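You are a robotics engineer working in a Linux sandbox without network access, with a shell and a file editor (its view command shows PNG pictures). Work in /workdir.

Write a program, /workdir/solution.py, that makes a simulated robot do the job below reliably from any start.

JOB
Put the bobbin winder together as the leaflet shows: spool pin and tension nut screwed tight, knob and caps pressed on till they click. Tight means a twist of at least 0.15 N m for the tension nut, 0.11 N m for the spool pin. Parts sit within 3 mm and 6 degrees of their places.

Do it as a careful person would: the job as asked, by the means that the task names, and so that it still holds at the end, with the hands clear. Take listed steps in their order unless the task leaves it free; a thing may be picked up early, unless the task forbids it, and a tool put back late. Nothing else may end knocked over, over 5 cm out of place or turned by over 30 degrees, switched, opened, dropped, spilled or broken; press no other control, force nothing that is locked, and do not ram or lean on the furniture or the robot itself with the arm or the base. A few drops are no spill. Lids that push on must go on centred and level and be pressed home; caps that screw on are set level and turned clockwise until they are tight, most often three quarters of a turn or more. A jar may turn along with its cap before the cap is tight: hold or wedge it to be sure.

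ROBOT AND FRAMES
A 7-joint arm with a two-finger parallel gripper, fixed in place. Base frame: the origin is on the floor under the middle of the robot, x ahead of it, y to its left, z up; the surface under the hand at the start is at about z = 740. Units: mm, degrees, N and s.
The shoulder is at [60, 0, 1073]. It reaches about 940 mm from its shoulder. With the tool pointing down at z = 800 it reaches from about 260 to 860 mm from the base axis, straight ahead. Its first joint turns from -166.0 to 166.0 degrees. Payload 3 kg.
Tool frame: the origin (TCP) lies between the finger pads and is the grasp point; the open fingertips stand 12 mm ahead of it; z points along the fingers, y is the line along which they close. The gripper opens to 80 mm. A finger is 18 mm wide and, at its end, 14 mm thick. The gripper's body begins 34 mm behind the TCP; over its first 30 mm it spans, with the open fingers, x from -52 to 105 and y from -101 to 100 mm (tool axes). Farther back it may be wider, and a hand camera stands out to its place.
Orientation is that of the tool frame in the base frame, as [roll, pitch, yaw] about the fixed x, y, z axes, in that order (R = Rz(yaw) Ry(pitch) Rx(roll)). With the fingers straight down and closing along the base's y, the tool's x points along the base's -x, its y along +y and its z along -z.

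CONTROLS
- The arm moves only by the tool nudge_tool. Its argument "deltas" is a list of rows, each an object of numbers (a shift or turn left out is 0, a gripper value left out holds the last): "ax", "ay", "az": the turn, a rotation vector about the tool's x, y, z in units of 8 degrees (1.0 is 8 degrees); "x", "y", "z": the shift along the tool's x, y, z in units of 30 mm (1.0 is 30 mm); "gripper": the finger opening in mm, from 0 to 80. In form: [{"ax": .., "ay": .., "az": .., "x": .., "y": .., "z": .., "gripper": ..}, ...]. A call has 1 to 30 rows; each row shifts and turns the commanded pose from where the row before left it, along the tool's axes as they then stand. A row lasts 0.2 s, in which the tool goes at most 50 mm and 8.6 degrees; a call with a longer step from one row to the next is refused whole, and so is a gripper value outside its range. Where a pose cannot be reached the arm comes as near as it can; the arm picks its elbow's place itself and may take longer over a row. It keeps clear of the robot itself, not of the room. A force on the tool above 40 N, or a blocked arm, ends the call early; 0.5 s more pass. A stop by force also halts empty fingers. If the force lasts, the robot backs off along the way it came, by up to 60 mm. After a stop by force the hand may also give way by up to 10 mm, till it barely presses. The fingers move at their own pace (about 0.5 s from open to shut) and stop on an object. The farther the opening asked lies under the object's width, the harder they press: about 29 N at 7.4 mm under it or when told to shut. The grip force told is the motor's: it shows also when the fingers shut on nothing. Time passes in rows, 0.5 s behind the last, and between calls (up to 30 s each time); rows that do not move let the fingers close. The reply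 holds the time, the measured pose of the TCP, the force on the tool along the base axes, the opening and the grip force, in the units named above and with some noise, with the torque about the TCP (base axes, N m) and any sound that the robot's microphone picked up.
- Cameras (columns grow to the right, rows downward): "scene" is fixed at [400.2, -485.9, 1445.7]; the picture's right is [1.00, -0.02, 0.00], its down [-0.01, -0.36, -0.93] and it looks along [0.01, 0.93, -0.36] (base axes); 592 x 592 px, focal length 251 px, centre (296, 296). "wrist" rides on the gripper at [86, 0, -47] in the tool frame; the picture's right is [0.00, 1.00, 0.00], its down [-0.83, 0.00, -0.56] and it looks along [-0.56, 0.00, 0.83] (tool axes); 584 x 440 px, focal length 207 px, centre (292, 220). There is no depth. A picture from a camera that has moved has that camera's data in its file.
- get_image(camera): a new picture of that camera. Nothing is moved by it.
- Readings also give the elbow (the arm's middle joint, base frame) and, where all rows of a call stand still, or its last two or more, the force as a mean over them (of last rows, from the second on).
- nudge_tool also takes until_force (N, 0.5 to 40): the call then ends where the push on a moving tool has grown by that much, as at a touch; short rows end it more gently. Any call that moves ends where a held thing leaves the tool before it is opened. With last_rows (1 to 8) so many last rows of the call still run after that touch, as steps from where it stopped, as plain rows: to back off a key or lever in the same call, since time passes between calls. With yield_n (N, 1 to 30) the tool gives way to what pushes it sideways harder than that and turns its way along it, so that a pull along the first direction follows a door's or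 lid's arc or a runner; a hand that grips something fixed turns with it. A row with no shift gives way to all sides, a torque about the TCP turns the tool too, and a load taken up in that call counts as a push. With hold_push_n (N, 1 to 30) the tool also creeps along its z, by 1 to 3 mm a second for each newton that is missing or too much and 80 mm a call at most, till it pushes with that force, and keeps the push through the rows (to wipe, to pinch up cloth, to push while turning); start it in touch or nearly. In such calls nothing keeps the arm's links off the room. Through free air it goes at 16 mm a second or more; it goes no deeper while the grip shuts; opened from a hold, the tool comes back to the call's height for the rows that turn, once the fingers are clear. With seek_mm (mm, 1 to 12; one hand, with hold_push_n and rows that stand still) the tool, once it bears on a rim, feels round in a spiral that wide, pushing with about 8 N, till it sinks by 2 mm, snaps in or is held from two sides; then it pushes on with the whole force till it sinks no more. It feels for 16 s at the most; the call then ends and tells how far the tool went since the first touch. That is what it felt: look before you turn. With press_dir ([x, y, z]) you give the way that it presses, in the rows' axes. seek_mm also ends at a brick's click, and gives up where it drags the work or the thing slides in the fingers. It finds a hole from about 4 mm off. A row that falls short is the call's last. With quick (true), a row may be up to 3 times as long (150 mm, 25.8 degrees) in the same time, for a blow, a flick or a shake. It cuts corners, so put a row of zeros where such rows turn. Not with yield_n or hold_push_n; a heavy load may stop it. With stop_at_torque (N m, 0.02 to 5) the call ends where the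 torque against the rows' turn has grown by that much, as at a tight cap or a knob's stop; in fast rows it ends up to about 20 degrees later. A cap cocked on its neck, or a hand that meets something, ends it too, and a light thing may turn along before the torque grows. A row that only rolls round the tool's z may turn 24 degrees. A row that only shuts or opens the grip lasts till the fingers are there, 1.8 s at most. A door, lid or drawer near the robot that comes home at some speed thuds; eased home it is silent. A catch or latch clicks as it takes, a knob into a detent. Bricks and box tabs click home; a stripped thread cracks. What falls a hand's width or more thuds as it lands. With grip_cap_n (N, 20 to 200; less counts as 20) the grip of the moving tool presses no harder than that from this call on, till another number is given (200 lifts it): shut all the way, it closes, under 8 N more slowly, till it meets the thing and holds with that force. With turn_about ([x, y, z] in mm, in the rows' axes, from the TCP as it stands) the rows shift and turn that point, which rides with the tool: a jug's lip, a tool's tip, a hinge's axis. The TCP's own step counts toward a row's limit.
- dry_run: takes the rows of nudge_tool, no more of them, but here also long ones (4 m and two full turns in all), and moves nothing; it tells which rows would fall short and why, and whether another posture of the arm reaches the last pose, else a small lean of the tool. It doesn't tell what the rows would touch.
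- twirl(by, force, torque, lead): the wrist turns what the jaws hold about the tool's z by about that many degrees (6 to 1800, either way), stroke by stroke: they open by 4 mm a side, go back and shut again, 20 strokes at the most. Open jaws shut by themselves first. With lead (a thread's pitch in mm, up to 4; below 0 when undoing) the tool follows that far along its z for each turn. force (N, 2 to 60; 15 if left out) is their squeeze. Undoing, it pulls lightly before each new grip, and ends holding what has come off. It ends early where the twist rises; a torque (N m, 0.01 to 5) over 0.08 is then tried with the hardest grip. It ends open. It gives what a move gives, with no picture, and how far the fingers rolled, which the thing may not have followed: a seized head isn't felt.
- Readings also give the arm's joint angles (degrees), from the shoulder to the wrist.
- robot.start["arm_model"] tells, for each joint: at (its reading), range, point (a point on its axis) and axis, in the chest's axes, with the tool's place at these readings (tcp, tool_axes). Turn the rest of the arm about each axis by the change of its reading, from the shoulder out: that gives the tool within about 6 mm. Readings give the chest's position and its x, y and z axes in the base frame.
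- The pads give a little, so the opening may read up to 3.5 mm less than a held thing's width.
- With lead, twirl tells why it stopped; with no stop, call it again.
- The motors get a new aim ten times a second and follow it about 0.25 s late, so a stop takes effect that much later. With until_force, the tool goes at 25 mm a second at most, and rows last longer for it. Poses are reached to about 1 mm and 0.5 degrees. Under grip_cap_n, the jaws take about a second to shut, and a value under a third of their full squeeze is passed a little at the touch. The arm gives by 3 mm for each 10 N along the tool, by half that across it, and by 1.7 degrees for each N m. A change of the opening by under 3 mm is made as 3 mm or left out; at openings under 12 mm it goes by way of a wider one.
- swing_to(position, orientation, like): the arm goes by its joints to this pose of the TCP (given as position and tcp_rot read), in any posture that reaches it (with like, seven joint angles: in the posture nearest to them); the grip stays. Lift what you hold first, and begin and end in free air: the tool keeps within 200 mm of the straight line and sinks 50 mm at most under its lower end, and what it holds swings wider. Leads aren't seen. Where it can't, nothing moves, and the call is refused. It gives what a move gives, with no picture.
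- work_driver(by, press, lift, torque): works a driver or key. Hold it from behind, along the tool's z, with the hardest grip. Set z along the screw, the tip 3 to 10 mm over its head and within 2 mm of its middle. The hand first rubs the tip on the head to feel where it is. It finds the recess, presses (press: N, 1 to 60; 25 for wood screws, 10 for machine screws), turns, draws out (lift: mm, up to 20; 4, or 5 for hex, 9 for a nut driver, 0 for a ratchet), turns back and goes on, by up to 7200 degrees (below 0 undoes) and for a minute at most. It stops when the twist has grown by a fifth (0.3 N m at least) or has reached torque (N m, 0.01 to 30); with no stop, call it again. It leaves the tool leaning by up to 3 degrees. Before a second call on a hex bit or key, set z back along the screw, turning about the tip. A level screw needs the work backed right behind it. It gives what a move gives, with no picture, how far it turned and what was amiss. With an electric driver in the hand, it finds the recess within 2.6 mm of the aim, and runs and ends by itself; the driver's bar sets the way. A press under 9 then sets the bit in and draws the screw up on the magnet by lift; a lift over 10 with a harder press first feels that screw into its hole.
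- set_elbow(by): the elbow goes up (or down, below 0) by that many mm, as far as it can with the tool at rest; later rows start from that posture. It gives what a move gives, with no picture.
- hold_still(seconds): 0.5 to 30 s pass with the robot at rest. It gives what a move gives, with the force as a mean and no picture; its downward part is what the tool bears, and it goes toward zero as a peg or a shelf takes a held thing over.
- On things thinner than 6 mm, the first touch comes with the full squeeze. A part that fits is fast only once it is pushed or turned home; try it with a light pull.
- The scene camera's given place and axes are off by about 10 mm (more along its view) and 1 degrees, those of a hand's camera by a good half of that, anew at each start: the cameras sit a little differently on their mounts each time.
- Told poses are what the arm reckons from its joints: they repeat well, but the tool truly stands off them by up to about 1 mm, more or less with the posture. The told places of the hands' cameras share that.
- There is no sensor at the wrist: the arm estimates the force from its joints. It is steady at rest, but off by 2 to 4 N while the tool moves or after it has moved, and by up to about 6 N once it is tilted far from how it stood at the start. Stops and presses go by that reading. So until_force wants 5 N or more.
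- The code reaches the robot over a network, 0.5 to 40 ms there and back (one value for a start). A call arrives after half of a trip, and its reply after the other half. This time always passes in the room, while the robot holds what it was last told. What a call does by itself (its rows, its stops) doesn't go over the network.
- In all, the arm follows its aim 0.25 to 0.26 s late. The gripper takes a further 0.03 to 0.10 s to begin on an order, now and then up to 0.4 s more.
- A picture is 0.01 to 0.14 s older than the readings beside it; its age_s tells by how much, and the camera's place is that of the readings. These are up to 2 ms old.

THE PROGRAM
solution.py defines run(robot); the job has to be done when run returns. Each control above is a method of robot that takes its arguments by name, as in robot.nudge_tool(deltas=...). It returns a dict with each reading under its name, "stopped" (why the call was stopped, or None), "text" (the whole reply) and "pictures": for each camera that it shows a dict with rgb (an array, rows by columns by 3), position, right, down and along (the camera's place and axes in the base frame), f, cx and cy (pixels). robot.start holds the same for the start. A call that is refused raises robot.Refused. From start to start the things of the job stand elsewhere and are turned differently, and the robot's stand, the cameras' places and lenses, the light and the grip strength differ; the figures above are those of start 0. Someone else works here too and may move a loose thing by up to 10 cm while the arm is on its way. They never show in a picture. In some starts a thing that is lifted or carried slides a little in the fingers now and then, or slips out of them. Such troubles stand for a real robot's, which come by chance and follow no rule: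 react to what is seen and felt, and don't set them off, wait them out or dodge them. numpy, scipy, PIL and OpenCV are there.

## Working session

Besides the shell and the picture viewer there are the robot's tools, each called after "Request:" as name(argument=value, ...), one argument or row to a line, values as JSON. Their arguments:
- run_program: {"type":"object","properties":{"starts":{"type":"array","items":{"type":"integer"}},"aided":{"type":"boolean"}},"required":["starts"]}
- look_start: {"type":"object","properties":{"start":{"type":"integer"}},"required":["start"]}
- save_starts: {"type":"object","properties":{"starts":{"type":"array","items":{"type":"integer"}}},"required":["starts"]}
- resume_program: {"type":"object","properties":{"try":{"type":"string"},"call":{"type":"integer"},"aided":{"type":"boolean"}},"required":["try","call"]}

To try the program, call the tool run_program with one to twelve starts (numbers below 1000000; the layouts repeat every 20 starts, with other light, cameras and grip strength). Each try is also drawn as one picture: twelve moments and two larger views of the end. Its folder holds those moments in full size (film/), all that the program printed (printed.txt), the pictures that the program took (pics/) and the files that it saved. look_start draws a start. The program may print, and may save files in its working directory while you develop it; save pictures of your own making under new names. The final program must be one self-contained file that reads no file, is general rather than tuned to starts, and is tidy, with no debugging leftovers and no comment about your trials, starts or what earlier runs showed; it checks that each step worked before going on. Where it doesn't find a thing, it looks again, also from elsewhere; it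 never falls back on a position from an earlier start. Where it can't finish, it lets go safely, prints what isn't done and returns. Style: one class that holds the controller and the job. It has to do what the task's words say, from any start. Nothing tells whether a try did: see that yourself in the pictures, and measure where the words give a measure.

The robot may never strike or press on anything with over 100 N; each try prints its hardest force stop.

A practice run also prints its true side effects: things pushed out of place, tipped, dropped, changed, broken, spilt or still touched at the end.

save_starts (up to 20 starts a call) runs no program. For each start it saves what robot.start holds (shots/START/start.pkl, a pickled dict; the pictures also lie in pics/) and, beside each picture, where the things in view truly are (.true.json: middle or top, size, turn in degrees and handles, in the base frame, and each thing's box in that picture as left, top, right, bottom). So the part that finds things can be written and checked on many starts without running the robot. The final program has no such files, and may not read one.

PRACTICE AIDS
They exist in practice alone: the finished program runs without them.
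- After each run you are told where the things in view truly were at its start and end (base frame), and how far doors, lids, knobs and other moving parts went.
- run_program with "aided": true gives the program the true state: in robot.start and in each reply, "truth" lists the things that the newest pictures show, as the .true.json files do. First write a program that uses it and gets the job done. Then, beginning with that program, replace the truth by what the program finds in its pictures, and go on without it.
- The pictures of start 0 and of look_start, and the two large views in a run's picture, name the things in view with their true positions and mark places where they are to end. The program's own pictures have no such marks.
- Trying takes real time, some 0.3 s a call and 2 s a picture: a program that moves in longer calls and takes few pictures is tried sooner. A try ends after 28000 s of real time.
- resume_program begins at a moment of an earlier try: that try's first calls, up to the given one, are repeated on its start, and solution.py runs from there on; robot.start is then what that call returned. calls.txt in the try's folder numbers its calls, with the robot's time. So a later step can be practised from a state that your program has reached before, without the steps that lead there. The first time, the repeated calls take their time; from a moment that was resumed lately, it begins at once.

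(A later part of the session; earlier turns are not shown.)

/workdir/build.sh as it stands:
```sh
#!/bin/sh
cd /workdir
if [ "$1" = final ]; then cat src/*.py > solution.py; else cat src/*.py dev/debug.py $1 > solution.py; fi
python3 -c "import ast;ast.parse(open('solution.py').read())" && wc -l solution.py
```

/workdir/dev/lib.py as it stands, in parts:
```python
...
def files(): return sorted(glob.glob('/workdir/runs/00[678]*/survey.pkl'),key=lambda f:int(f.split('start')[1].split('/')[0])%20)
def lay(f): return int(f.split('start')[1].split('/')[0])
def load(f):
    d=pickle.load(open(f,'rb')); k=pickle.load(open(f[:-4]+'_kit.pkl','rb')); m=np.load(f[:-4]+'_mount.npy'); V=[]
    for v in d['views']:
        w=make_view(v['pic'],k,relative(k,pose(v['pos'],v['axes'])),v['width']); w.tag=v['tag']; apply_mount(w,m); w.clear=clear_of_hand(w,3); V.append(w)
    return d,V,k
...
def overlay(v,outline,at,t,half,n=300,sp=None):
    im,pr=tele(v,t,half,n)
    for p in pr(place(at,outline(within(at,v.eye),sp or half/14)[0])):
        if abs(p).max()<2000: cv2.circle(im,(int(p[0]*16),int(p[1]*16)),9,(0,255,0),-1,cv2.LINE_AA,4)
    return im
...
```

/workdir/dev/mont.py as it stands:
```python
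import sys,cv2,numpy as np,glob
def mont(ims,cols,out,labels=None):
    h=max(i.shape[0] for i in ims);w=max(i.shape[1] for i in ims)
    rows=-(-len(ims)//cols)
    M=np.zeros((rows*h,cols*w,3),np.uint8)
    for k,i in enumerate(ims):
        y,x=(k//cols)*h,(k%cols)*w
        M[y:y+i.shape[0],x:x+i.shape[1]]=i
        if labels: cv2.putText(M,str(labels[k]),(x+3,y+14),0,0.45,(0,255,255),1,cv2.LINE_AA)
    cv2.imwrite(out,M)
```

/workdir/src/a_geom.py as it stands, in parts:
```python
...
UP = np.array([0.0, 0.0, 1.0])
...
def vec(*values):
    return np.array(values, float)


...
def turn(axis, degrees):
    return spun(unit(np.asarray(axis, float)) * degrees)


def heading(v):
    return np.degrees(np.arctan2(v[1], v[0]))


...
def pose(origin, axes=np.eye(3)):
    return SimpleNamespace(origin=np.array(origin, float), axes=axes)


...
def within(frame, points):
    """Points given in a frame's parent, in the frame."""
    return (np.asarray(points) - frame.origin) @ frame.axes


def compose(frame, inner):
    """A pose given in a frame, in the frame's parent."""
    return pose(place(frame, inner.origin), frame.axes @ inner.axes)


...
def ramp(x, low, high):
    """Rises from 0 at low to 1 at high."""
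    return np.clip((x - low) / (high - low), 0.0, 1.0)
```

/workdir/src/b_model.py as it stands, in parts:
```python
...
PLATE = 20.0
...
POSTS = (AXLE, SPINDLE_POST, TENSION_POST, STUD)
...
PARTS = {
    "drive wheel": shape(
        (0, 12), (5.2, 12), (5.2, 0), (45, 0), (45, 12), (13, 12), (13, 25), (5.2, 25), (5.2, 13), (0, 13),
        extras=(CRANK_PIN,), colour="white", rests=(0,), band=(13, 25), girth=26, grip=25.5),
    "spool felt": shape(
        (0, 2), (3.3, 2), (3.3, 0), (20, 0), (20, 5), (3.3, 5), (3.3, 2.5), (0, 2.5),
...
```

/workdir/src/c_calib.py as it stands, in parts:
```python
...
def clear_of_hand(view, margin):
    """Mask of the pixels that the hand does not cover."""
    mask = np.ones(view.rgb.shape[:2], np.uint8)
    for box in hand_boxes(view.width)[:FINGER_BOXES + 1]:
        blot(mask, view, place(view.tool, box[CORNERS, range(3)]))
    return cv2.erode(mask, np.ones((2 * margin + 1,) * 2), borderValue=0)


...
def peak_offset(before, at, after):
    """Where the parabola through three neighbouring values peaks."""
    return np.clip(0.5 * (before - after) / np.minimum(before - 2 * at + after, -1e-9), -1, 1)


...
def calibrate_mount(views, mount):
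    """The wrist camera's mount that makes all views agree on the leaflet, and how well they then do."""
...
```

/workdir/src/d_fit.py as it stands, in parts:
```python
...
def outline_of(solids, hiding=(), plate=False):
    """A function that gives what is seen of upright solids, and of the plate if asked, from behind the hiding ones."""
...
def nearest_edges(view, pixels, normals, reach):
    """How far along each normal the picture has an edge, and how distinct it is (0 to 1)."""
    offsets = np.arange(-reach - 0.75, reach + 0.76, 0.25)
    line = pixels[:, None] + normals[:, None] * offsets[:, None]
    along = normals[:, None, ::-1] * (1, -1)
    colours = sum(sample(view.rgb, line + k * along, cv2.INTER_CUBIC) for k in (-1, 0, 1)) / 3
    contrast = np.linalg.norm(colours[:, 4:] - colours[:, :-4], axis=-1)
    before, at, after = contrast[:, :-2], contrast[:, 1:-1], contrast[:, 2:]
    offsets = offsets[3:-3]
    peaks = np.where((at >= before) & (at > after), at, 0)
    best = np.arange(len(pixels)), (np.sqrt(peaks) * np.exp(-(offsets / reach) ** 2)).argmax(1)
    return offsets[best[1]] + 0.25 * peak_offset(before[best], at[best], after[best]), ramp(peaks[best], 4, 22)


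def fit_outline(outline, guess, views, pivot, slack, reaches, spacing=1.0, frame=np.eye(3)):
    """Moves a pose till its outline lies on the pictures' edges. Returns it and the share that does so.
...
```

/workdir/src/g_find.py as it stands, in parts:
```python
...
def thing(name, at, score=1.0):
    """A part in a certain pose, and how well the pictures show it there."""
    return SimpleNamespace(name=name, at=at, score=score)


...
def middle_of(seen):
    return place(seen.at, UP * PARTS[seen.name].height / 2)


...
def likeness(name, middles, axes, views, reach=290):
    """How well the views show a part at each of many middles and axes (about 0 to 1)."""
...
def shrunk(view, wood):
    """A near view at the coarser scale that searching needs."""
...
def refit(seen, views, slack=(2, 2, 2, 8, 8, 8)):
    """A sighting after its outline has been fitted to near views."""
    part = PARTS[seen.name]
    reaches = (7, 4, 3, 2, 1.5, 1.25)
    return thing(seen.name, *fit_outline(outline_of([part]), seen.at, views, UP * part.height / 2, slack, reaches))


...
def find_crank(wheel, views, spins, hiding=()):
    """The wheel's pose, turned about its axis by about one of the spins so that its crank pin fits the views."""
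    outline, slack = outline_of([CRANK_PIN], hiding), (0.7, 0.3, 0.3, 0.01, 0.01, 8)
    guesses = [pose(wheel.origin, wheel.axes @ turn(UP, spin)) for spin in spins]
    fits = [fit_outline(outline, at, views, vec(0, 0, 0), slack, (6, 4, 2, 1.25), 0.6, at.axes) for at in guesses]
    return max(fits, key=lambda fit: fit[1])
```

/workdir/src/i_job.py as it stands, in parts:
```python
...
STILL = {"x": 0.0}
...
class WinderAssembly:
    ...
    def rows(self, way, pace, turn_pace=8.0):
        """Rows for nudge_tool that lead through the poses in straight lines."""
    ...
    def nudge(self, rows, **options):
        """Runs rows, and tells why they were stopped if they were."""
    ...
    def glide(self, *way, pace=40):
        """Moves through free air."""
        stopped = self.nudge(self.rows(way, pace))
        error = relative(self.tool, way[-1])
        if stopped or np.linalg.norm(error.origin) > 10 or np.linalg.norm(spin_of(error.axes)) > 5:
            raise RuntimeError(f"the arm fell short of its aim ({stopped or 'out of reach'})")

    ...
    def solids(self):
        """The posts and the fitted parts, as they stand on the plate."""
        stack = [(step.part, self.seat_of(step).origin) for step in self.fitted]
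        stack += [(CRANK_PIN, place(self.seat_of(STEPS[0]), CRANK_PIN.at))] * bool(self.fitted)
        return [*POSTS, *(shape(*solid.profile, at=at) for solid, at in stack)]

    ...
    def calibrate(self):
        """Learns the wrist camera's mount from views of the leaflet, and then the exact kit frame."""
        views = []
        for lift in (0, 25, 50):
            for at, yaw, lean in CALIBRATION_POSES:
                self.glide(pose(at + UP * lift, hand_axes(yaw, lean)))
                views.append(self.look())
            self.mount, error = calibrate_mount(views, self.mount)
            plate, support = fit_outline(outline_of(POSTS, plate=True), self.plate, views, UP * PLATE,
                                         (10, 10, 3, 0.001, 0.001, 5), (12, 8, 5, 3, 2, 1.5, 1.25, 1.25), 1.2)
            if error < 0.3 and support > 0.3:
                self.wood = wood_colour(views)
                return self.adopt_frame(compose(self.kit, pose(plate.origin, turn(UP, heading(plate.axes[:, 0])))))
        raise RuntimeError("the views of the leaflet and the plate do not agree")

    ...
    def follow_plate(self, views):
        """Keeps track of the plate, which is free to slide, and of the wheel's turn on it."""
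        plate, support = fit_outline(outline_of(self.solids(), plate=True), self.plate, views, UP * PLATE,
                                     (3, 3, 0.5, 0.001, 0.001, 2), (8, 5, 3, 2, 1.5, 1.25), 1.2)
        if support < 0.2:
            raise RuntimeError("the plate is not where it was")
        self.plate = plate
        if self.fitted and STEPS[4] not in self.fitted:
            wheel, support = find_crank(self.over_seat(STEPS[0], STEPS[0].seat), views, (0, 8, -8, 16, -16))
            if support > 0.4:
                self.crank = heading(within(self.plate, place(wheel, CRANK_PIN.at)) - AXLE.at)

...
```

```bash
cd /workdir && cat runs/015_start10/log.txt; cat >> dev/lib.py <<'EOF'
def rec(run):
    f=sorted(glob.glob('/workdir/runs/%s*/rec.pkl'%run))[0]; d=pickle.load(open(f,'rb')); V=[]
    for v in d['views']:
        v=SimpleNamespace(**v); v.rgb=v.rgb.astype(np.float32); V.append(v)
    return d,V
EOF
cat > dev/t10.py <<'EOF'
from lib import *
d,V=rec('015')
print(len(V),[v.n for v in V])
print(V[0].tool.origin,V[0].eye, V[0].f)
m0=np.r_[(V[0].eye-V[0].tool.origin)@V[0].told_axes,0,0,0]
print(m0)
views=V[:9]
m,e=calibrate_mount(views,m0); print(m,e)
p,s=fit_outline(outline_of(POSTS, plate=True), pose((0,0,0)), views, UP * PLATE,(10, 10, 3, 0.001, 0.001, 5), (12, 8, 5, 3, 2, 1.5, 1.25, 1.25), 1.2)
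print(p.origin,heading(p.axes[:,0]),s)
cv2.imwrite('v/a.png',np.vstack([np.hstack([cv2.resize(v.rgb[...,::-1],None,fx=.6,fy=.6,interpolation=cv2.INTER_AREA) for v in views[i:i+3]]) for i in (0,3,6)]))
EOF
python3 dev/t10.py
```

```text
!! #57 calibrate RuntimeError('the views of the leaflet and the plate do not agree')
end #57 t66
27 [5, 7, 9, 11, 13, 15, 17, 19, 21, 23, 25, 27, 29, 31, 33, 35, 37, 39, 41, 43, 45, 47, 49, 51, 53, 55, 57]
[ -1.13 111.16 201.3 ] [ -1.22  14.1  212.4 ] 206.9
[  0.48 -44.76 -86.83   0.     0.     0.  ]
[  0.39 -41.93 -77.33  -0.27   0.13   0.76] 0.17039663092946192
[-2.35  5.17 -0.01] 2.7205447306622665 0.23373137436945035[ WARN:0@2.814] global loadsave.cpp:1063 imwrite_ Unsupported depth image for selected encoder is fallbacked to CV_8U.
```

View /workdir/v/a.png

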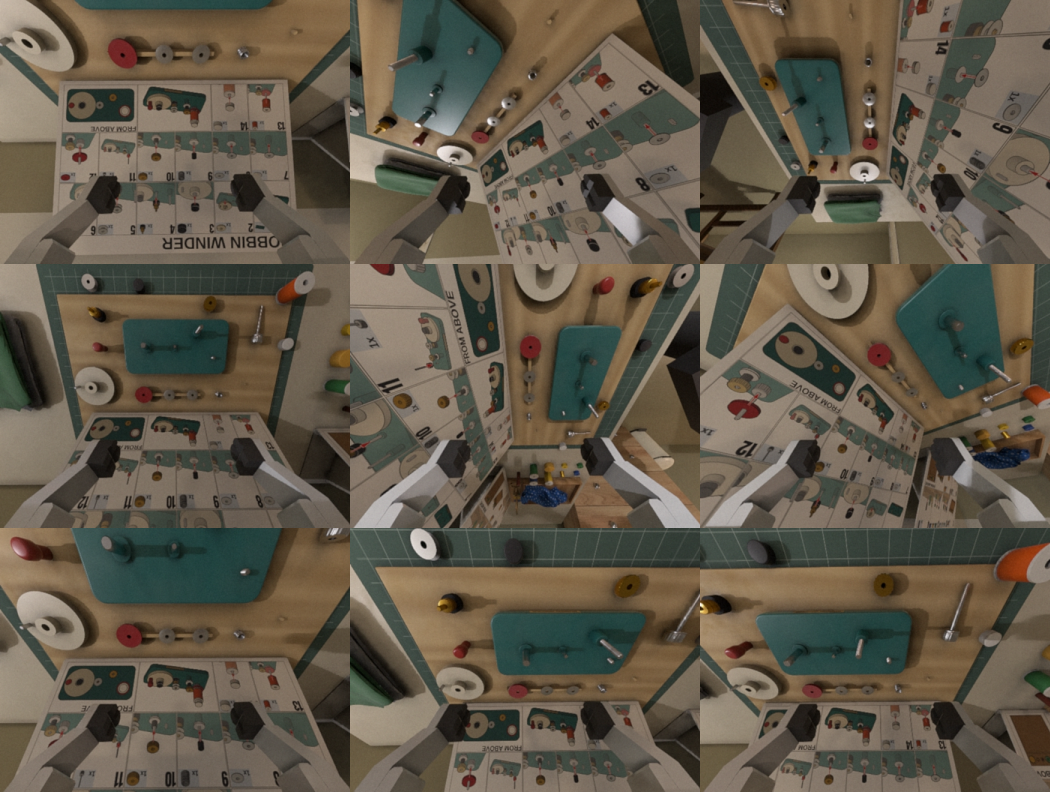

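```bash
cd /workdir && cat > dev/t10.py <<'EOF'
from lib import *
for f in files()[1:]:
    print(lay(f),np.load(f[:-4]+'_mount.npy'))
d,V=rec('015')
m0=np.r_[(V[0].eye-V[0].tool.origin)@V[0].told_axes,0,0,0]
views=V[:9]
m,e=calibrate_mount(views,m0); print(m,e)
O=outline_of(POSTS, plate=True)
p,s=fit_outline(O, pose((0,0,0)), views, UP * PLATE,(10, 10, 3, 0.001, 0.001, 5), (12, 8, 5, 3, 2, 1.5, 1.25, 1.25), 1.2)
print(p.origin,heading(p.axes[:,0]),s)
cv2.imwrite('v/a.png',np.vstack([np.hstack([overlay(v,O,p,vec(0,0,20),130,500,2) for v in views[i:i+2]]) for i in (1,7)]))
EOF
python3 dev/t10.py
```

```text
60 [ -0.93 -46.89 -91.84  -0.16   0.39  -0.15]
41 [ -3.47 -45.64 -83.22  -0.22   0.16  -0.26]
22 [  2.77 -49.8  -86.26   0.23   0.18   0.38]
43 [  3.96 -46.25 -91.42  -0.17   0.46   0.03]
44 [  -2.28  -42.38 -101.14   -0.79    0.12    0.46]
45 [  2.55 -49.5  -97.63   0.05  -0.41   0.12]
46 [  3.6  -45.27 -86.28  -0.32   0.46   0.03]
47 [ -2.23 -46.9  -89.99   0.05   0.14   0.52]
48 [ -1.51 -42.68 -77.21  -0.34  -0.23   0.37]
49 [  2.39 -47.98 -87.42   0.35   0.44  -0.08]
50 [  1.53 -44.32 -88.64   0.19   0.03  -0.37]
51 [ -3.85 -44.75 -98.08   0.11  -0.02  -0.16]
52 [  6.53 -41.73 -86.86  -0.18  -0.24  -0.08]
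53 [ -4.43 -40.99 -94.3   -0.07  -0.39   0.24]
54 [ -4.72 -43.79 -86.22   0.08   0.43  -0.2 ]
55 [ -2.92 -46.14 -83.94   0.33  -0.06   0.75]
56 [ -3.2  -42.26 -76.07  -0.08   0.3    0.14]
57 [  2.38 -47.39 -70.13   0.2   -0.04   0.69]
58 [  1.88 -42.37 -90.05   0.36  -0.48   0.31]
39 [ -2.87 -48.19 -86.19  -0.37   0.49  -0.27]
[  0.39 -41.93 -77.33  -0.27   0.13   0.76] 0.17039663092946192
[-2.35  5.17 -0.01] 2.7205447306622665 0.23373137436945035
```

View /workdir/v/a.png

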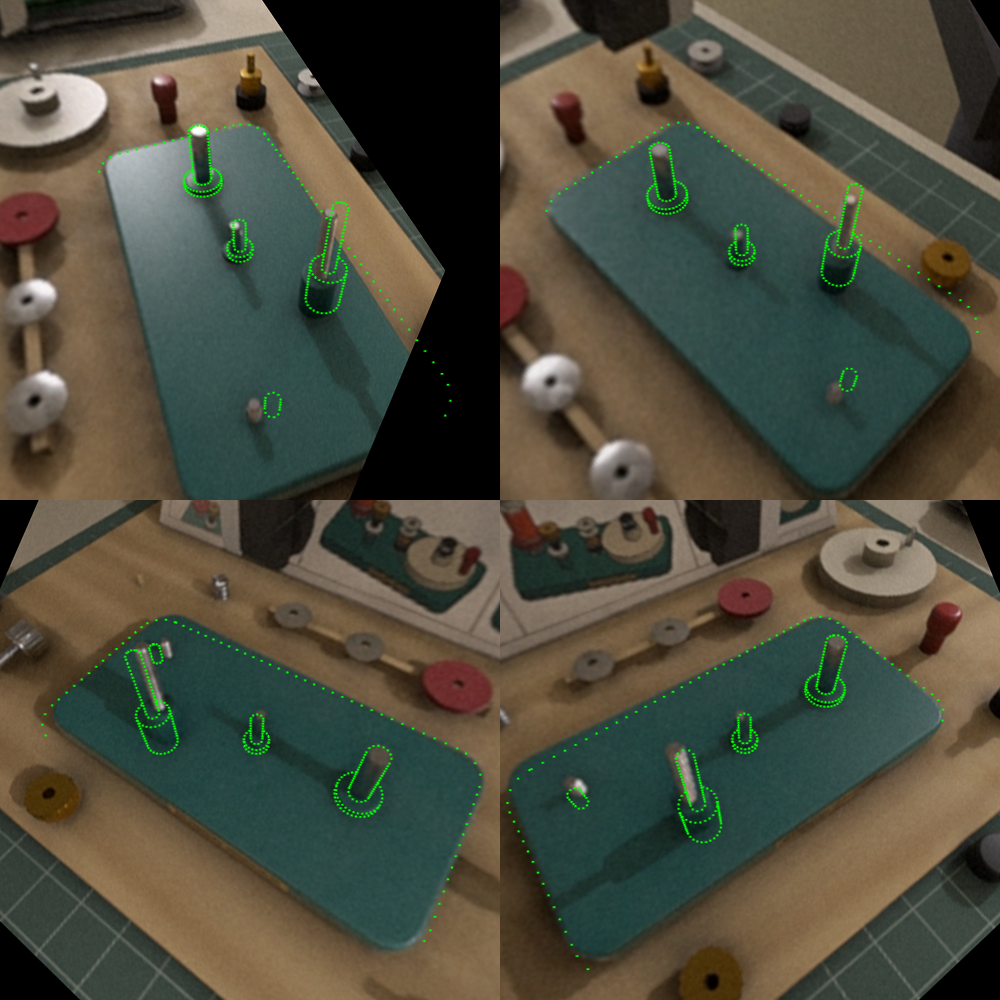

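```bash
cd /workdir && cat >> src/d_fit.py <<'EOF'


def fit_plate(solids, guess, views, enough=0.5):
    """The plate's pose near a guess, with the solids on it, and its support. Turned and shifted guesses follow
    until one fits well enough."""
    outline, best = outline_of(solids, plate=True), (guess, 0.0)
    shifts = [(0, 0, 0), (0, 7, 0), (0, -7, 0), (7, 0, 0), (-7, 0, 0)]
    for shift, spin in product(shifts, (0, 3, -3)):
        at, _ = fit_outline(outline, compose(guess, pose(shift, turn(UP, spin))), views, UP * PLATE,
                            (8, 8, 0.5, 0.001, 0.001, 5), (10, 6, 6, 4, 3), 2.5)
        fit = fit_outline(outline, at, views, UP * PLATE, (3, 3, 1, 0.001, 0.001, 2), (3, 2, 1.5, 1.25, 1.25), 1.2)
        best = max(best, fit, key=lambda fit: fit[1])
        if best[1] > enough:
            break
    return best
EOF
cat > dev/t10.py <<'EOF'
from lib import *
d,V=rec('015')
m0=np.r_[(V[0].eye-V[0].tool.origin)@V[0].told_axes,0,0,0]
views=V[:9]
m,e=calibrate_mount(views,m0); print(m,e)
t=time.time(); p,s=fit_plate(POSTS,pose((0,0,0)),views); print(p.origin,heading(p.axes[:,0]),s,time.time()-t)
rng=np.random.default_rng(0)
for f in files()[1:]:
    d,V,k=load(f); views=[v for v in V if 'cal' in v.tag][:9] or V[1:10]
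    out=[]
    for i in range(3):
        g=pose((*rng.uniform(-8,8,2),0),turn(UP,rng.uniform(-4,4)))
        t=time.time(); p,s=fit_plate(POSTS,g,views); out.append('%s %.2f q%.2f %.0fs'%(p.origin,heading(p.axes[:,0]),s,time.time()-t))
    print(lay(f),len(views),' | '.join(out))
EOF
python3 dev/t10.py
```

```text
[  0.39 -41.93 -77.33  -0.27   0.13   0.76] 0.17039663092946192
[-2.37  8.78 -0.43] -0.3325838157217806 0.41638447685954555 12.669272184371948
60 7 [-0.   -0.26 -0.02] -0.01 q0.78 1s | [ 0.   -0.26 -0.02] -0.01 q0.78 1s | [-0.   -0.26 -0.02] -0.01 q0.78 1s
41 7 [ 0.06 -0.12 -0.13] 0.01 q0.79 1s | [ 0.06 -0.12 -0.13] 0.01 q0.79 1s | [ 0.06 -0.12 -0.13] 0.01 q0.79 1s
22 7 [ 0.06 -0.09 -0.  ] 0.01 q0.50 1s | [ 0.06 -0.1  -0.01] 0.01 q0.50 1s | [ 0.06 -0.09 -0.  ] 0.01 q0.50 1s
43 7 [ 0.14  0.03 -0.02] 0.00 q0.65 0s | [ 0.14  0.03 -0.02] 0.00 q0.65 1s | [ 0.14  0.03 -0.02] 0.00 q0.65 1s
44 7 [ 0.12 -0.28  0.1 ] 0.02 q0.75 1s | [ 0.12 -0.28  0.1 ] 0.02 q0.75 1s | [ 0.12 -0.28  0.1 ] 0.02 q0.75 1s
45 7 [ 0.16 -0.23  0.12] 0.02 q0.74 1s | [ 0.15 -0.23  0.13] 0.02 q0.74 1s | [ 0.15 -0.23  0.13] 0.02 q0.74 1s
46 7 [-0.1  -0.14  0.12] 0.02 q0.59 1s | [-0.1  -0.14  0.12] 0.02 q0.59 0s | [-0.1  -0.14  0.12] 0.02 q0.59 1s
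47 7 [-0.02  0.32  0.09] 0.09 q0.77 0s | [-0.02  0.32  0.1 ] 0.09 q0.77 1s | [-0.02  0.32  0.1 ] 0.09 q0.77 1s
48 7 [ 0.04 -0.13 -0.06] 0.02 q0.75 1s | [ 0.04 -0.13 -0.06] 0.02 q0.76 1s | [ 0.04 -0.13 -0.06] 0.02 q0.75 1s
49 7 [-0.04 -0.11 -0.01] 0.02 q0.64 1s | [-0.04 -0.11 -0.01] 0.02 q0.64 1s | [-0.04 -0.11 -0.01] 0.02 q0.64 1s
50 7 [ 0.03 -0.12  0.17] -0.01 q0.55 1s | [ 0.02 -0.11  0.18] -0.01 q0.56 5s | [ 0.02 -0.11  0.17] -0.01 q0.56 1s
51 7 [ 0.06 -0.18  0.09] 0.02 q0.73 1s | [ 0.06 -0.18  0.09] 0.02 q0.73 1s | [ 0.06 -0.18  0.09] 0.02 q0.73 1s
52 7 [ 0.03 -0.15  0.09] 0.01 q0.65 1s | [ 0.04 -0.15  0.09] 0.01 q0.65 1s | [ 0.04 -0.15  0.09] 0.01 q0.65 1s
53 7 [ 0.08 -0.09  0.26] 0.03 q0.54 1s | [ 0.08 -0.09  0.26] 0.03 q0.54 1s | [ 0.09 -0.09  0.27] 0.03 q0.54 1s
54 7 [-0.05 -0.17  0.35] 0.00 q0.48 9s | [-0.05 -0.17  0.35] 0.01 q0.48 9s | [-0.04 -0.17  0.34] 0.00 q0.48 8s
55 7 [ 0.12 -0.18  0.04] 0.01 q0.76 1s | [ 0.12 -0.18  0.04] 0.01 q0.76 1s | [ 0.12 -0.18  0.04] 0.01 q0.76 0s
56 7 [-0.09  0.    0.08] 0.02 q0.65 1s | [-0.09  0.    0.08] 0.02 q0.65 1s | [-0.09  0.    0.08] 0.02 q0.65 0s
57 7 [-0.01 -0.09 -0.02] 0.04 q0.80 1s | [-0.01 -0.09 -0.02] 0.04 q0.80 1s | [-0.01 -0.09 -0.02] 0.04 q0.80 0s
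58 7 [ 0.   -0.12  0.05] 0.05 q0.83 1s | [ 0.   -0.12  0.05] 0.05 q0.83 0s | [ 0.   -0.12  0.05] 0.04 q0.83 0s
39 7 [ 0.04 -0.04 -0.11] -0.03 q0.52 1s | [ 0.03 -0.04 -0.11] -0.03 q0.53 0s | [ 0.04 -0.04 -0.11] -0.03 q0.52 1s
```

```bash
cd /workdir && grep -n "def \|STILL\|hold_still\|'x'" dev/survey0.py dev/proto1.py | head -40; cat > dev/t10.py <<'EOF'
from lib import *
d,V=rec('015')
m0=np.r_[(V[0].eye-V[0].tool.origin)@V[0].told_axes,0,0,0]
O=outline_of(POSTS, plate=True)
for views in (V[9:18],V[18:],V,V[:9]):
    m,e=calibrate_mount(views,m0); print(m,e)
    p,s=fit_plate(POSTS,pose((-2.3,8.7,0)),views,0.3); print(p.origin,heading(p.axes[:,0]),s)
for v in views:
    q,s=fit_plate(POSTS,p,[v],0.1); print(q.origin,s)
cv2.imwrite('v/a.png',np.vstack([np.hstack([overlay(v,O,p,vec(0,0,20),130,500,3) for v in views[i:i+2]]) for i in (1,7)]))
for f in files()[1::3]:
    d,V,k=load(f); print(lay(f),calibrate_mount(V[1:8],np.load(f[:-4]+'_mount.npy'))[1],[v.tag for v in V][:9])
EOF
python3 dev/t10.py; cat runs/015_start10/pics/*5_wrist.json | head -30
```

```text
dev/survey0.py:2:def mk(p):
dev/survey0.py:4:def find(view,cell=5.0):
dev/survey0.py:23:    def __init__(s,robot):
dev/survey0.py:25:    def note(s,o):
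dev/survey0.py:27:    def split(s,pos,axes):
dev/survey0.py:32:    def glide(s,way,speed=45):
dev/survey0.py:39:                rows.append(dict(zip(('x','y','z','ax','ay','az'),map(float,np.r_[(p-p0)@R0/30,Rotation.from_matrix(R0.T@R).as_rotvec(degrees=True)/8]))))
dev/survey0.py:42:        rows+=[{'x':0.0}]
dev/survey0.py:46:    def snap(s,tag):
dev/survey0.py:50:def run(robot):
dev/survey0.py:53:    def frame(b):
dev/proto1.py:3:def log(*a): print(*a,file=LOG,flush=True)
dev/proto1.py:6:    def __init__(s,robot):
dev/proto1.py:9:    def note(s,o):
dev/proto1.py:11:    def say(s,tag):
dev/proto1.py:15:    def split(s,p):
dev/proto1.py:20:    def rows(s,way,pace=40):
dev/proto1.py:27:                rows.append(dict(zip(('x','y','z','ax','ay','az'),map(float,np.r_[within(last,q.origin)/30,Rotation.from_matrix(last.axes.T@q.axes).as_rotvec(degrees=True)/8]))))
dev/proto1.py:29:            a=b; rows+=[{'x':0.0}]
dev/proto1.py:31:    def glide(s,*way,pace=40,**kw):
dev/proto1.py:36:    def settle(s,p):
dev/proto1.py:43:    def grip(s,w):
dev/proto1.py:44:        s.note(s.robot.nudge_tool(deltas=[{'gripper':float(w)},{'x':0.}])); s.say('grip %.1f'%w)
dev/proto1.py:45:    def look(s,tag=''):
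dev/proto1.py:51:    def at(s,p,yaw=0,lean=0): return pose(place(s.kit,p),s.kit.axes@hand_axes(90+yaw,lean))
dev/proto1.py:52:    def find_kit(s):
dev/proto1.py:53:        def frame(b):
dev/proto1.py:66:    def local(s,p): return pose(within(s.kit,p.origin),s.kit.axes.T@p.axes)
dev/proto1.py:67:    def cloud(s,skip=None):
dev/proto1.py:69:    def best_yaw(s,tcp,width,skip,prefer=0,extra=None):
dev/proto1.py:76:    def travel(s,p,z=125):
dev/proto1.py:79:    def measure(s,name,axes,tag):
dev/proto1.py:89:    def down(s,mm,force=7,row=1.0,**kw):
dev/proto1.py:95:    def pick(s,name,h,dia,touch=False):
dev/proto1.py:110:    def put(s,name,post,top,seat,dia,axes=None,kind='slide'):
dev/proto1.py:118:            s.note(s.robot.nudge_tool(deltas=[{'x':0.}]*5,hold_push_n=8,seek_mm=4)); s.say('seek'); log(s.o['text']); log('  bottom at',depth())
dev/proto1.py:135:def run(robot):
[ -0.81 -39.58 -77.86   0.03   0.28   0.83] 0.1695147224308233
[-1.91  9.14  1.19] -0.08747020459981533 0.4409709131207198
[ -0.29 -39.81 -79.11  -0.16   0.31   0.49] 0.1482628958005714
[-1.45  8.79  2.31] 0.09244161314593187 0.3892710377502128
[ -0.18 -40.74 -77.96  -0.13   0.23   0.69] 0.19082687307744592
[-2.    8.87  0.56] -0.09030000666428857 0.41558462001894747
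[  0.38 -41.92 -77.32  -0.27   0.13   0.76] 0.1699664389084495
[-2.37  8.78 -0.43] -0.3239390876678465 0.4159492030306638
[-2.59  9.24 -0.46] 0.9741383383671443
[-2.51  7.82 -0.02] 0.691584421048478
[-2.52  8.77 -0.48] 0.6036888520114801
[-2.68  8.31 -0.83] 0.45449710602662674
[-3.7   9.32 -0.5 ] 0.4671243405410726
[-3.04  8.53 -0.85] 0.48277912507678616
[-2.67  8.95 -0.68] 0.49524851606232306
[-2.09  9.19 -0.84] 0.46435703090897595
[-1.98  8.67 -0.76] 0.6415210455531768
60 0.05305741415300024 ['over', 'cal', 'cal', 'cal', 'cal', 'cal', 'cal', 'cal', 'survey']
43 0.0665999172284198 ['over', 'cal', 'cal', 'cal', 'cal', 'cal', 'cal', 'cal', 'survey']
46 0.03319733756616152 ['over', 'cal', 'cal', 'cal', 'cal', 'cal', 'cal', 'cal', 'survey']
49 0.05276872591385741 ['over', 'cal', 'cal', 'cal', 'cal', 'cal', 'cal', 'cal', 'survey']
52 0.03458010239691465 ['over', 'cal', 'cal', 'cal', 'cal', 'cal', 'cal', 'cal', 'survey']
55 0.0471207104025661 ['over', 'cal', 'cal', 'cal', 'cal', 'cal', 'cal', 'cal', 'survey']
58 0.042778917284181095 ['over', 'cal', 'cal', 'cal', 'cal', 'cal', 'cal', 'cal', 'survey']
{"position": [234.6, 381.2, 944.0], "right": [-0.7021, 0.7121, -0.0078], "down": [0.585, 0.583, 0.5638], "along": [0.4061, 0.3913, -0.8259], "f": 206.9, "cx": 292.0, "cy": 220.0, "age_s": 0.13}{"position": [369.6, 430.7, 1081.0], "right": [-0.7094, 0.7048, -0.0045], "down": [0.683, 0.6891, 0.2423], "along": [0.1738, 0.1689, -0.9702], "f": 206.9, "cx": 292.0, "cy": 220.0, "age_s": 0.136}{"position": [318.8, 294.8, 993.2], "right": [-0.7055, 0.7087, 0.0076], "down": [0.5869, 0.5781, 0.567], "along": [0.3974, 0.4045, -0.8237], "f": 206.9, "cx": 292.0, "cy": 220.0, "age_s": 0.124}
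```

View /workdir/v/a.png

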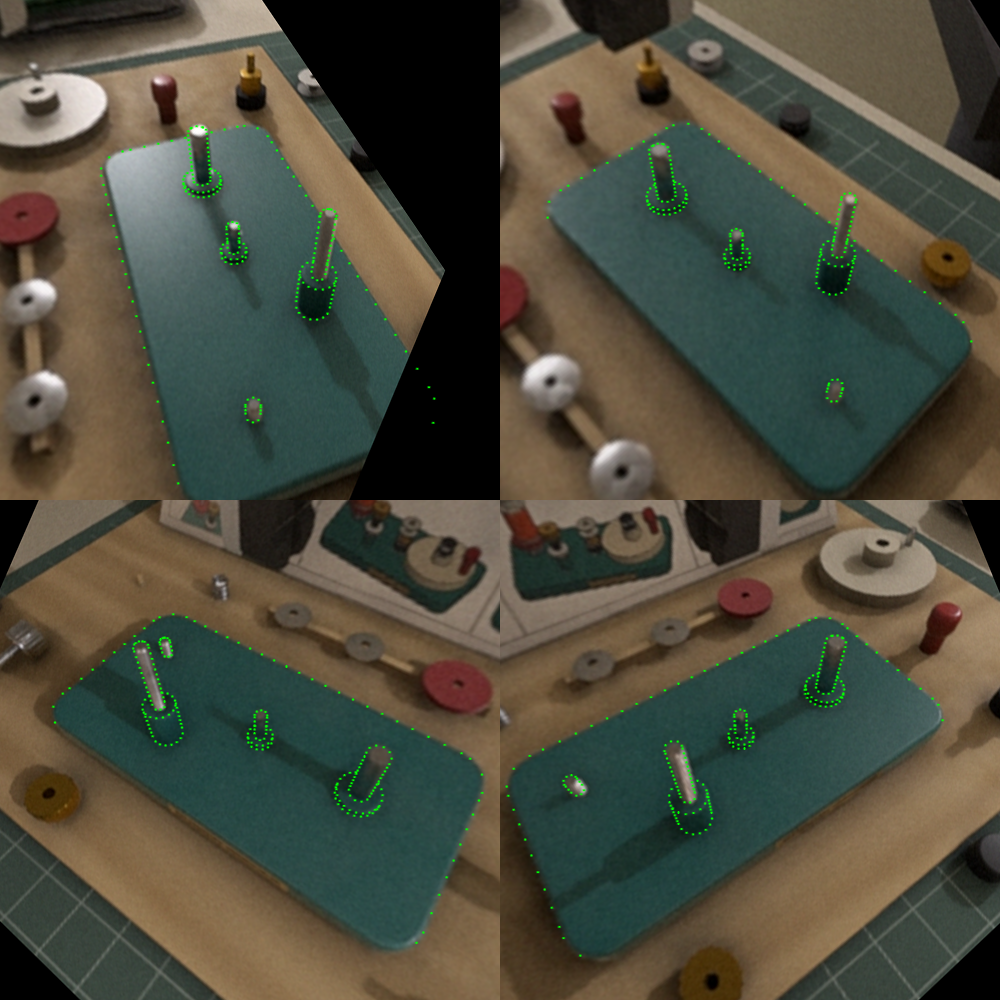

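```bash
cd /workdir && python3 - <<'EOF'
import re
p='src/i_job.py'; s=open(p).read()
s=s.replace("stopped = self.nudge(self.rows(way, pace))\n","stopped = self.nudge(self.rows(way, pace) + [STILL] * 2)\n")
s=s.replace("""            plate, support = fit_outline(outline_of(POSTS, plate=True), self.plate, views, UP * PLATE,
                                         (10, 10, 3, 0.001, 0.001, 5), (12, 8, 5, 3, 2, 1.5, 1.25, 1.25), 1.2)
            if error < 0.3 and support > 0.3:""","""            plate, support = fit_plate(POSTS, self.plate, views)
            if error < 0.2 and support > 0.35:""")
s=s.replace("""        plate, support = fit_outline(outline_of(self.solids(), plate=True), self.plate, views, UP * PLATE,
                                     (3, 3, 0.5, 0.001, 0.001, 2), (8, 5, 3, 2, 1.5, 1.25), 1.2)
""","""        plate, support = fit_plate(self.solids(), self.plate, views)
""")
open(p,'w').write(s)
EOF
./build.sh
```

```text
1507 solution.py
```

Request:
run_program(
  starts=[10],
  aided=true,
)

```text
start 10: the program ran to its end; ended at 402 s after 235 calls; force stops 0; side effects: none; picture: runs/016_start10/film.png
truly, at the start (base frame, mm): drive wheel middle [544.0, 339.0, 761.0], turned -45.0 degrees; winder spindle middle [417.0, 255.0, 768.0], turned -45.0 degrees; steel bobbin middle [385.0, 202.0, 745.0], turned -17.0 degrees; tension disc middle [396.0, 516.0, 760.0], turned -45.0 degrees; tension disc middle [435.0, 477.0, 760.0], turned -45.0 degrees; tension spring middle [350.0, 562.0, 755.0], turned -45.0 degrees; spool felt middle [477.0, 434.0, 760.0], turned -45.0 degrees; orange spool middle [120.0, 499.0, 770.0], turned 98.0 degrees; hub cap middle [318.0, 277.0, 747.0], turned 108.0 degrees; crank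 knob middle [463.0, 301.0, 764.0], turned 135.0 degrees; tension nut middle [241.0, 402.0, 755.0], turned -63.0 degrees; spool pin middle [192.0, 504.0, 756.0], turned -140.0 degrees; spool cap middle [172.0, 579.0, 755.0], turned -94.0 degrees; winder base middle [350.0, 414.0, 789.0], turned -45.0 degrees; folded green t-shirt middle [675.0, 138.0, 771.0], turned -44.0 degrees; folded grey t-shirt middle [679.0, 148.0, 750.0], turned -46.0 degrees
truly, at the end (base frame, mm): drive wheel middle [393.0, 372.0, 785.0], turned -53.0 degrees; winder spindle middle [417.0, 255.0, 768.0], turned -45.0 degrees; steel bobbin middle [385.0, 202.0, 745.0], turned -17.0 degrees; tension disc middle [396.0, 516.0, 760.0], turned -45.0 degrees; tension disc middle [435.0, 477.0, 760.0], turned -45.0 degrees; tension spring middle [350.0, 562.0, 755.0], turned -45.0 degrees; spool felt middle [477.0, 434.0, 760.0], turned -45.0 degrees; orange spool middle [120.0, 499.0, 770.0], turned 98.0 degrees; hub cap middle [318.0, 277.0, 747.0], turned 108.0 degrees; crank knob middle [463.0, 301.0, 764.0], turned 135.0 degrees; tension nut middle [241.0, 402.0, 755.0], turned -63.0 degrees; spool pin middle [191.0, 505.0, 756.0], turned 168.0 degrees; spool cap middle [172.0, 579.0, 755.0], turned -94.0 degrees; winder base middle [350.0, 414.0, 789.0], turned -45.0 degrees; work board middle [438.0, 502.0, 749.0], turned -45.0 degrees; winder leaflet middle [526.0, 590.0, 881.0], turned -45.0 degrees
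hub cap: the hub cap is not where it was
hub cap: the hub cap is not where it was
hub cap: the hub cap is not where it was
hub cap: the hub cap is not where it was
hub cap: the hub cap is not where it was
hub cap: the hub cap is not where it was
Stopped: no way was found to fit the hub cap. Not done: hub cap, winder spindle, bobbin, crank knob, tension disc, tension disc, tension spring, tension nut, spool pin, spool felt, spool, spool cap.
```

```bash
cd /workdir; cut -c1-260 runs/016_start10/log.txt | head -70
```

```text
kit [349.83 412.6  748.11] -45.115369138876176 mount [  0.07 -40.53 -77.71  -0.01   0.21   0.76] #21
survey #42 wheel 190,85 t1 0.75; felt 76,104 t2 0.67; spool -222,-104 t0 0.57; knob 160,0 t1 0.63; spindle 160,-65 t1 0.55; nut -68,-85 t3 0.62; cap 75,-119 t10 0.42; cap -243,-9 t5 0.80; pin -176,-48 t97 0.53; bobbin 174,-124 t7 0.70; disc 15,105 t1 0.53; dis
== put_on drive wheel #42 t60
  measured (array([189.21,  85.55,  -0.16]), 'tilt 0.0 head 127 q 0.88', 'moved', array([-0.43,  0.4 , -0.17]))
  direct cost 0.92 (0s)
  grasp [189.12  85.55  25.31] yaw 60 lean 0 in part [-0.  -0.  25.5] open 38 room [13.31  1.5  19.79]
    #50 t90 nudge  g38 [189.52  85.28  61.49] F [-0.8, 0.0, -0.1] Tz 0.03 w 38.3  
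    settled [ 0.02 -0.16  0.32] [189.12  85.55  43.81] yaw 60 lean 0
    #53 t95 nudge {'until_force': 7}  [189.03  85.49  29.39] F [-0.7, -1.0, 1.5] Tz 0.01 w 38.3  
    #54 t97 nudge {'until_force': 6}  [188.67  85.85  24.79] F [-0.8, -0.3, 1.1] Tz 0.13 w 38.3  
    #55 t98 nudge  g0 [188.67  85.85  24.79] F [-1.0, -0.4, 1.0] Tz 0.14 w 24.7  
  plate [-0.45  0.52 -0.15] 0.08 crank 0.0 q [0.16, 0.16, 0.1, 0.1, 0.12, 0.18]
  held [ 0.12  0.   24.98] fit [-0.25  0.1  25.3 ] tilt 0.1 q [0.16, 0.1, 0.1, 0.12, 0.18, 0.63] 
    #66 t112 nudge {'until_force': 7}  [59.52  0.8  85.49] F [-1.2, 0.3, -0.8] Tz 0.0 w 23.8  
    settled [ 0.05 -0.16  0.34] [59.57  0.64 85.83] yaw 60 lean 0
    #67 t119 nudge {'until_force': 7}  [59.37  0.52 55.89] F [-1.2, -0.6, 0.3] Tz 0.14 w 23.8  
    #68 t122 nudge {'until_force': 7}  [59.52  0.52 49.29] F [-0.4, -1.1, -0.4] Tz 0.04 w 23.8 stopped in row 9: the force on the tool changed by as much as was aske {'stopped in row 9': "the force on the tool changed by as much as was asked; the commanded pos
    #69 t123 nudge {'until_force': 7}  [59.3   0.59 48.99] F [0.3, -2.5, 3.8] Tz -0.04 w 23.8  
  bottom at 4.0
    #70 t124 nudge  g35 [59.23  0.38 49.19] F [0.3, -1.6, 1.5] Tz -0.05 w 34.7  
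    #72 t127 nudge  g80 [59.59  0.17 82.29] F [-1.3, -0.8, 0.9] Tz -0.11 w 79.9  
  plate [-0.54  0.81 -0.05] 0.05 crank -7.9 q [0.59, 0.1, 0.28, 0.91, 0.05, 0.91]
  gap 0.14 q [0.28, 0.91, 0.05, 0.91, 0.78, 0.79]
== put_on hub cap #78 t132
  measured None
!! #85 fetch RuntimeError('the hub cap is not where it was')
!! #85 put_on RuntimeError('the hub cap is not where it was')
== recover hub cap #85 t139
survey #107 felt 76,104 t1 0.69; spool -223,-103 t1 0.55; knob 160,0 t1 0.63; spindle 160,-65 t1 0.57; nut -69,-84 t7 0.62; cap 74,-119 t5 0.37; cap -242,-9 t2 0.75; pin -177,-47 t98 0.47; bobbin 173,-124 t5 0.71; disc -186,149 t53 0.52; disc -40,105 t3 0.55; 
== put_on hub cap #107 t168
  measured None
!! #115 fetch RuntimeError('the hub cap is not where it was')
!! #115 put_on RuntimeError('the hub cap is not where it was')
== recover hub cap #115 t192
survey #136 felt 76,104 t0 0.67; spool -224,-103 t4 0.55; knob 160,0 t0 0.66; spindle 160,-65 t1 0.57; nut -69,-85 t7 0.60; cap 74,-119 t6 0.44; cap -243,-9 t6 0.79; pin -177,-47 t99 0.54; bobbin 174,-124 t5 0.67; disc -40,105 t0 0.57; disc 15,105 t2 0.53; spr
== put_on hub cap #136 t220
  measured None
!! #143 fetch RuntimeError('the hub cap is not where it was')
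!! #143 put_on RuntimeError('the hub cap is not where it was')
== recover hub cap #143 t240
survey #167 felt 76,104 t1 0.68; spool -224,-104 t3 0.41; knob 160,0 t3 0.62; spindle 160,-65 t5 0.61; nut -69,-85 t5 0.65; cap 74,-120 t7 0.43; cap -243,-9 t3 0.81; pin -177,-48 t97 0.53; bobbin 174,-125 t2 0.67; disc -40,105 t2 0.52; disc 15,105 t6 0.48; spr
== put_on hub cap #167 t272
  measured None
!! #174 fetch RuntimeError('the hub cap is not where it was')
!! #174 put_on RuntimeError('the hub cap is not where it was')
== recover hub cap #174 t295
survey #195 felt 76,104 t2 0.67; spool -222,-104 t0 0.58; knob 160,0 t1 0.65; spindle 160,-65 t1 0.54; nut -68,-85 t5 0.62; cap 75,-119 t3 0.44; cap -243,-9 t5 0.81; pin -177,-48 t97 0.53; bobbin 174,-124 t7 0.71; disc -40,105 t0 0.52; disc 15,105 t2 0.51; spr
== put_on hub cap #195 t323
  measured None
!! #202 fetch RuntimeError('the hub cap is not where it was')
!! #202 put_on RuntimeError('the hub cap is not where it was')
== recover hub cap #202 t347
survey #228 felt 76,104 t3 0.70; spool -222,-103 t1 0.54; knob 159,0 t1 0.62; spindle 160,-65 t2 0.58; nut -68,-85 t6 0.63; cap 74,-119 t5 0.36; cap -242,-9 t0 0.76; pin -177,-47 t98 0.48; bobbin 173,-124 t4 0.71; disc -40,105 t2 0.55; disc -68,152 t53 0.53; s
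== put_on hub cap #228 t381
  measured None
!! #235 fetch RuntimeError('the hub cap is not where it was')
!! #235 put_on RuntimeError('the hub cap is not where it was')
end #235 t402
```

```bash
cd /workdir && cat > dev/t10.py <<'EOF'
from lib import *
d,V=rec('016')
print([(v.n,v.tag) for v in V if 42<v.n<90])
views=[v for v in V if 78<v.n<=85]
seen=[s for s in views[0].loose if s.name=='hub cap'][0]
print(seen.at.origin,[ (t['name'],within(d['kit'],t['centre'])) for t in views[-1].truth if 'hub' in t['name']])
P=PARTS['hub cap']; O=outline_of([P])
st=refit(thing('hub cap',pose((*middle_of(seen)[:2],-8))),views,(3,3,.5,.01,.01,.01)); print(st.at.origin,st.score)
coarse=[shrunk(v,d['wood']) for v in views]
print(likeness('hub cap',middle_of(st)[None],UP[None],coarse))
a=np.hstack([cv2.resize(v.rgb[...,::-1],(500,377)) for v in views])
b=np.hstack([(overlay(v,O,st.at,middle_of(st),25,500,3).astype(float)*2.5).clip(0,255) for v in views])
cv2.imwrite('v/a.png',np.vstack([a,b]).astype(np.uint8))
EOF
python3 dev/t10.py
```

```text
[(45, 'put_on/fetch'), (48, 'put_on/fetch'), (61, 'put_on/insert'), (65, 'put_on/insert'), (75, 'put_on/gap_under'), (78, 'put_on/gap_under'), (81, 'put_on/fetch'), (85, 'put_on/fetch'), (89, 'recover/survey')]
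[  73.66 -118.6    -8.03] [('hub cap', array([  73.61, -118.25,   -1.11]))]
[  74.17 -118.85   -8.19] 0.2725013474372622
[0.44]
```

View /workdir/v/a.png

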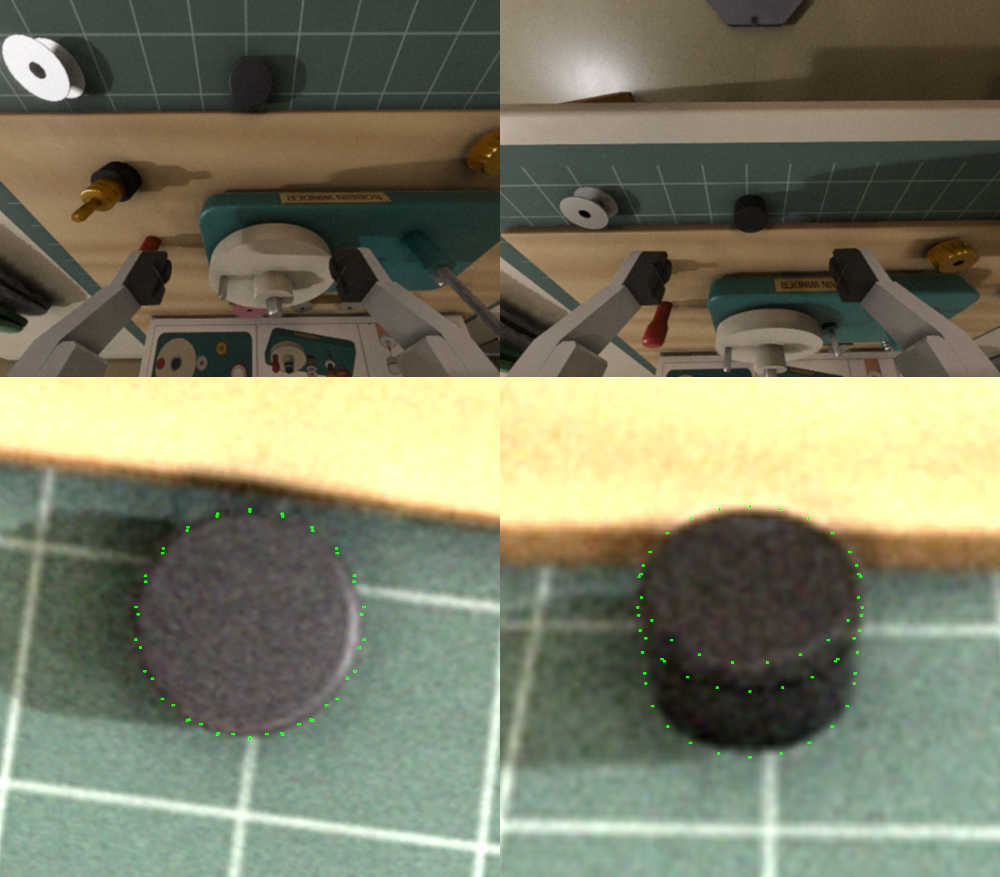

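```bash
cd /workdir && python3 - <<'EOF'
p='src/d_fit.py'; s=open(p).read()
s=s.replace("""    return offsets[best[1]] + 0.25 * peak_offset(before[best], at[best], after[best]), ramp(peaks[best], 4, 22)
""","""    distinct = ramp(peaks[best] * np.maximum(100 / (colours.mean((1, 2)) + 20), 1), 5, 22)
    return offsets[best[1]] + 0.25 * peak_offset(before[best], at[best], after[best]), distinct
""")
open(p,'w').write(s)
EOF
cat > dev/t10.py <<'EOF'
from lib import *
d,V=rec('016')
views=[v for v in V if 78<v.n<=85]
seen=[s for s in views[0].loose if s.name=='hub cap'][0]
st=refit(thing('hub cap',pose((*middle_of(seen)[:2],-8))),views,(3,3,.5,.01,.01,.01)); print(st.at.origin,st.score)
print(fit_plate(POSTS,pose((0,0,0)),V[:9]))
views=[v for v in V if 60<v.n<=65]
t=time.time(); p,s=fit_plate(POSTS,pose((0,0,0)),views,0.1); print(p.origin,s,time.time()-t)
for v in views:
    at=compose(v.tool,v.held.at); print(heading(at.axes[:,0]))
    near=SimpleNamespace(**vars(v) | {"clear": clear_of_hand(v, 0)})
    w,s=find_crank(at,[near],(0,8,-8,16,-16)); print(heading(w.axes[:,0]),s)
O=outline_of(POSTS,plate=True)
a=np.hstack([v.rgb[...,::-1] for v in views])
b=np.hstack([overlay(v,O,p,vec(40,0,30),90,584,3) for v in views])
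cv2.imwrite('v/a.png',np.vstack([a,b]).astype(np.uint8))
EOF
python3 dev/t10.py
```

```text
[  74.28 -118.87   -8.31] 0.46529026533094925
(namespace(origin=array([-2.25,  0.69,  2.25]), axes=array([[ 1.  , -0.01,  0.  ],
       [ 0.01,  1.  , -0.  ],
       [-0.  ,  0.  ,  1.  ]])), np.float64(0.28409652931360707))
[-0.45  0.52 -0.16] 0.5856089678961695 0.10842442512512207
-0.15773455502831743
-16.84411270872688 0.08158194293888907
0.2437030074055732
16.86779480601169 0.07178483841319878
```

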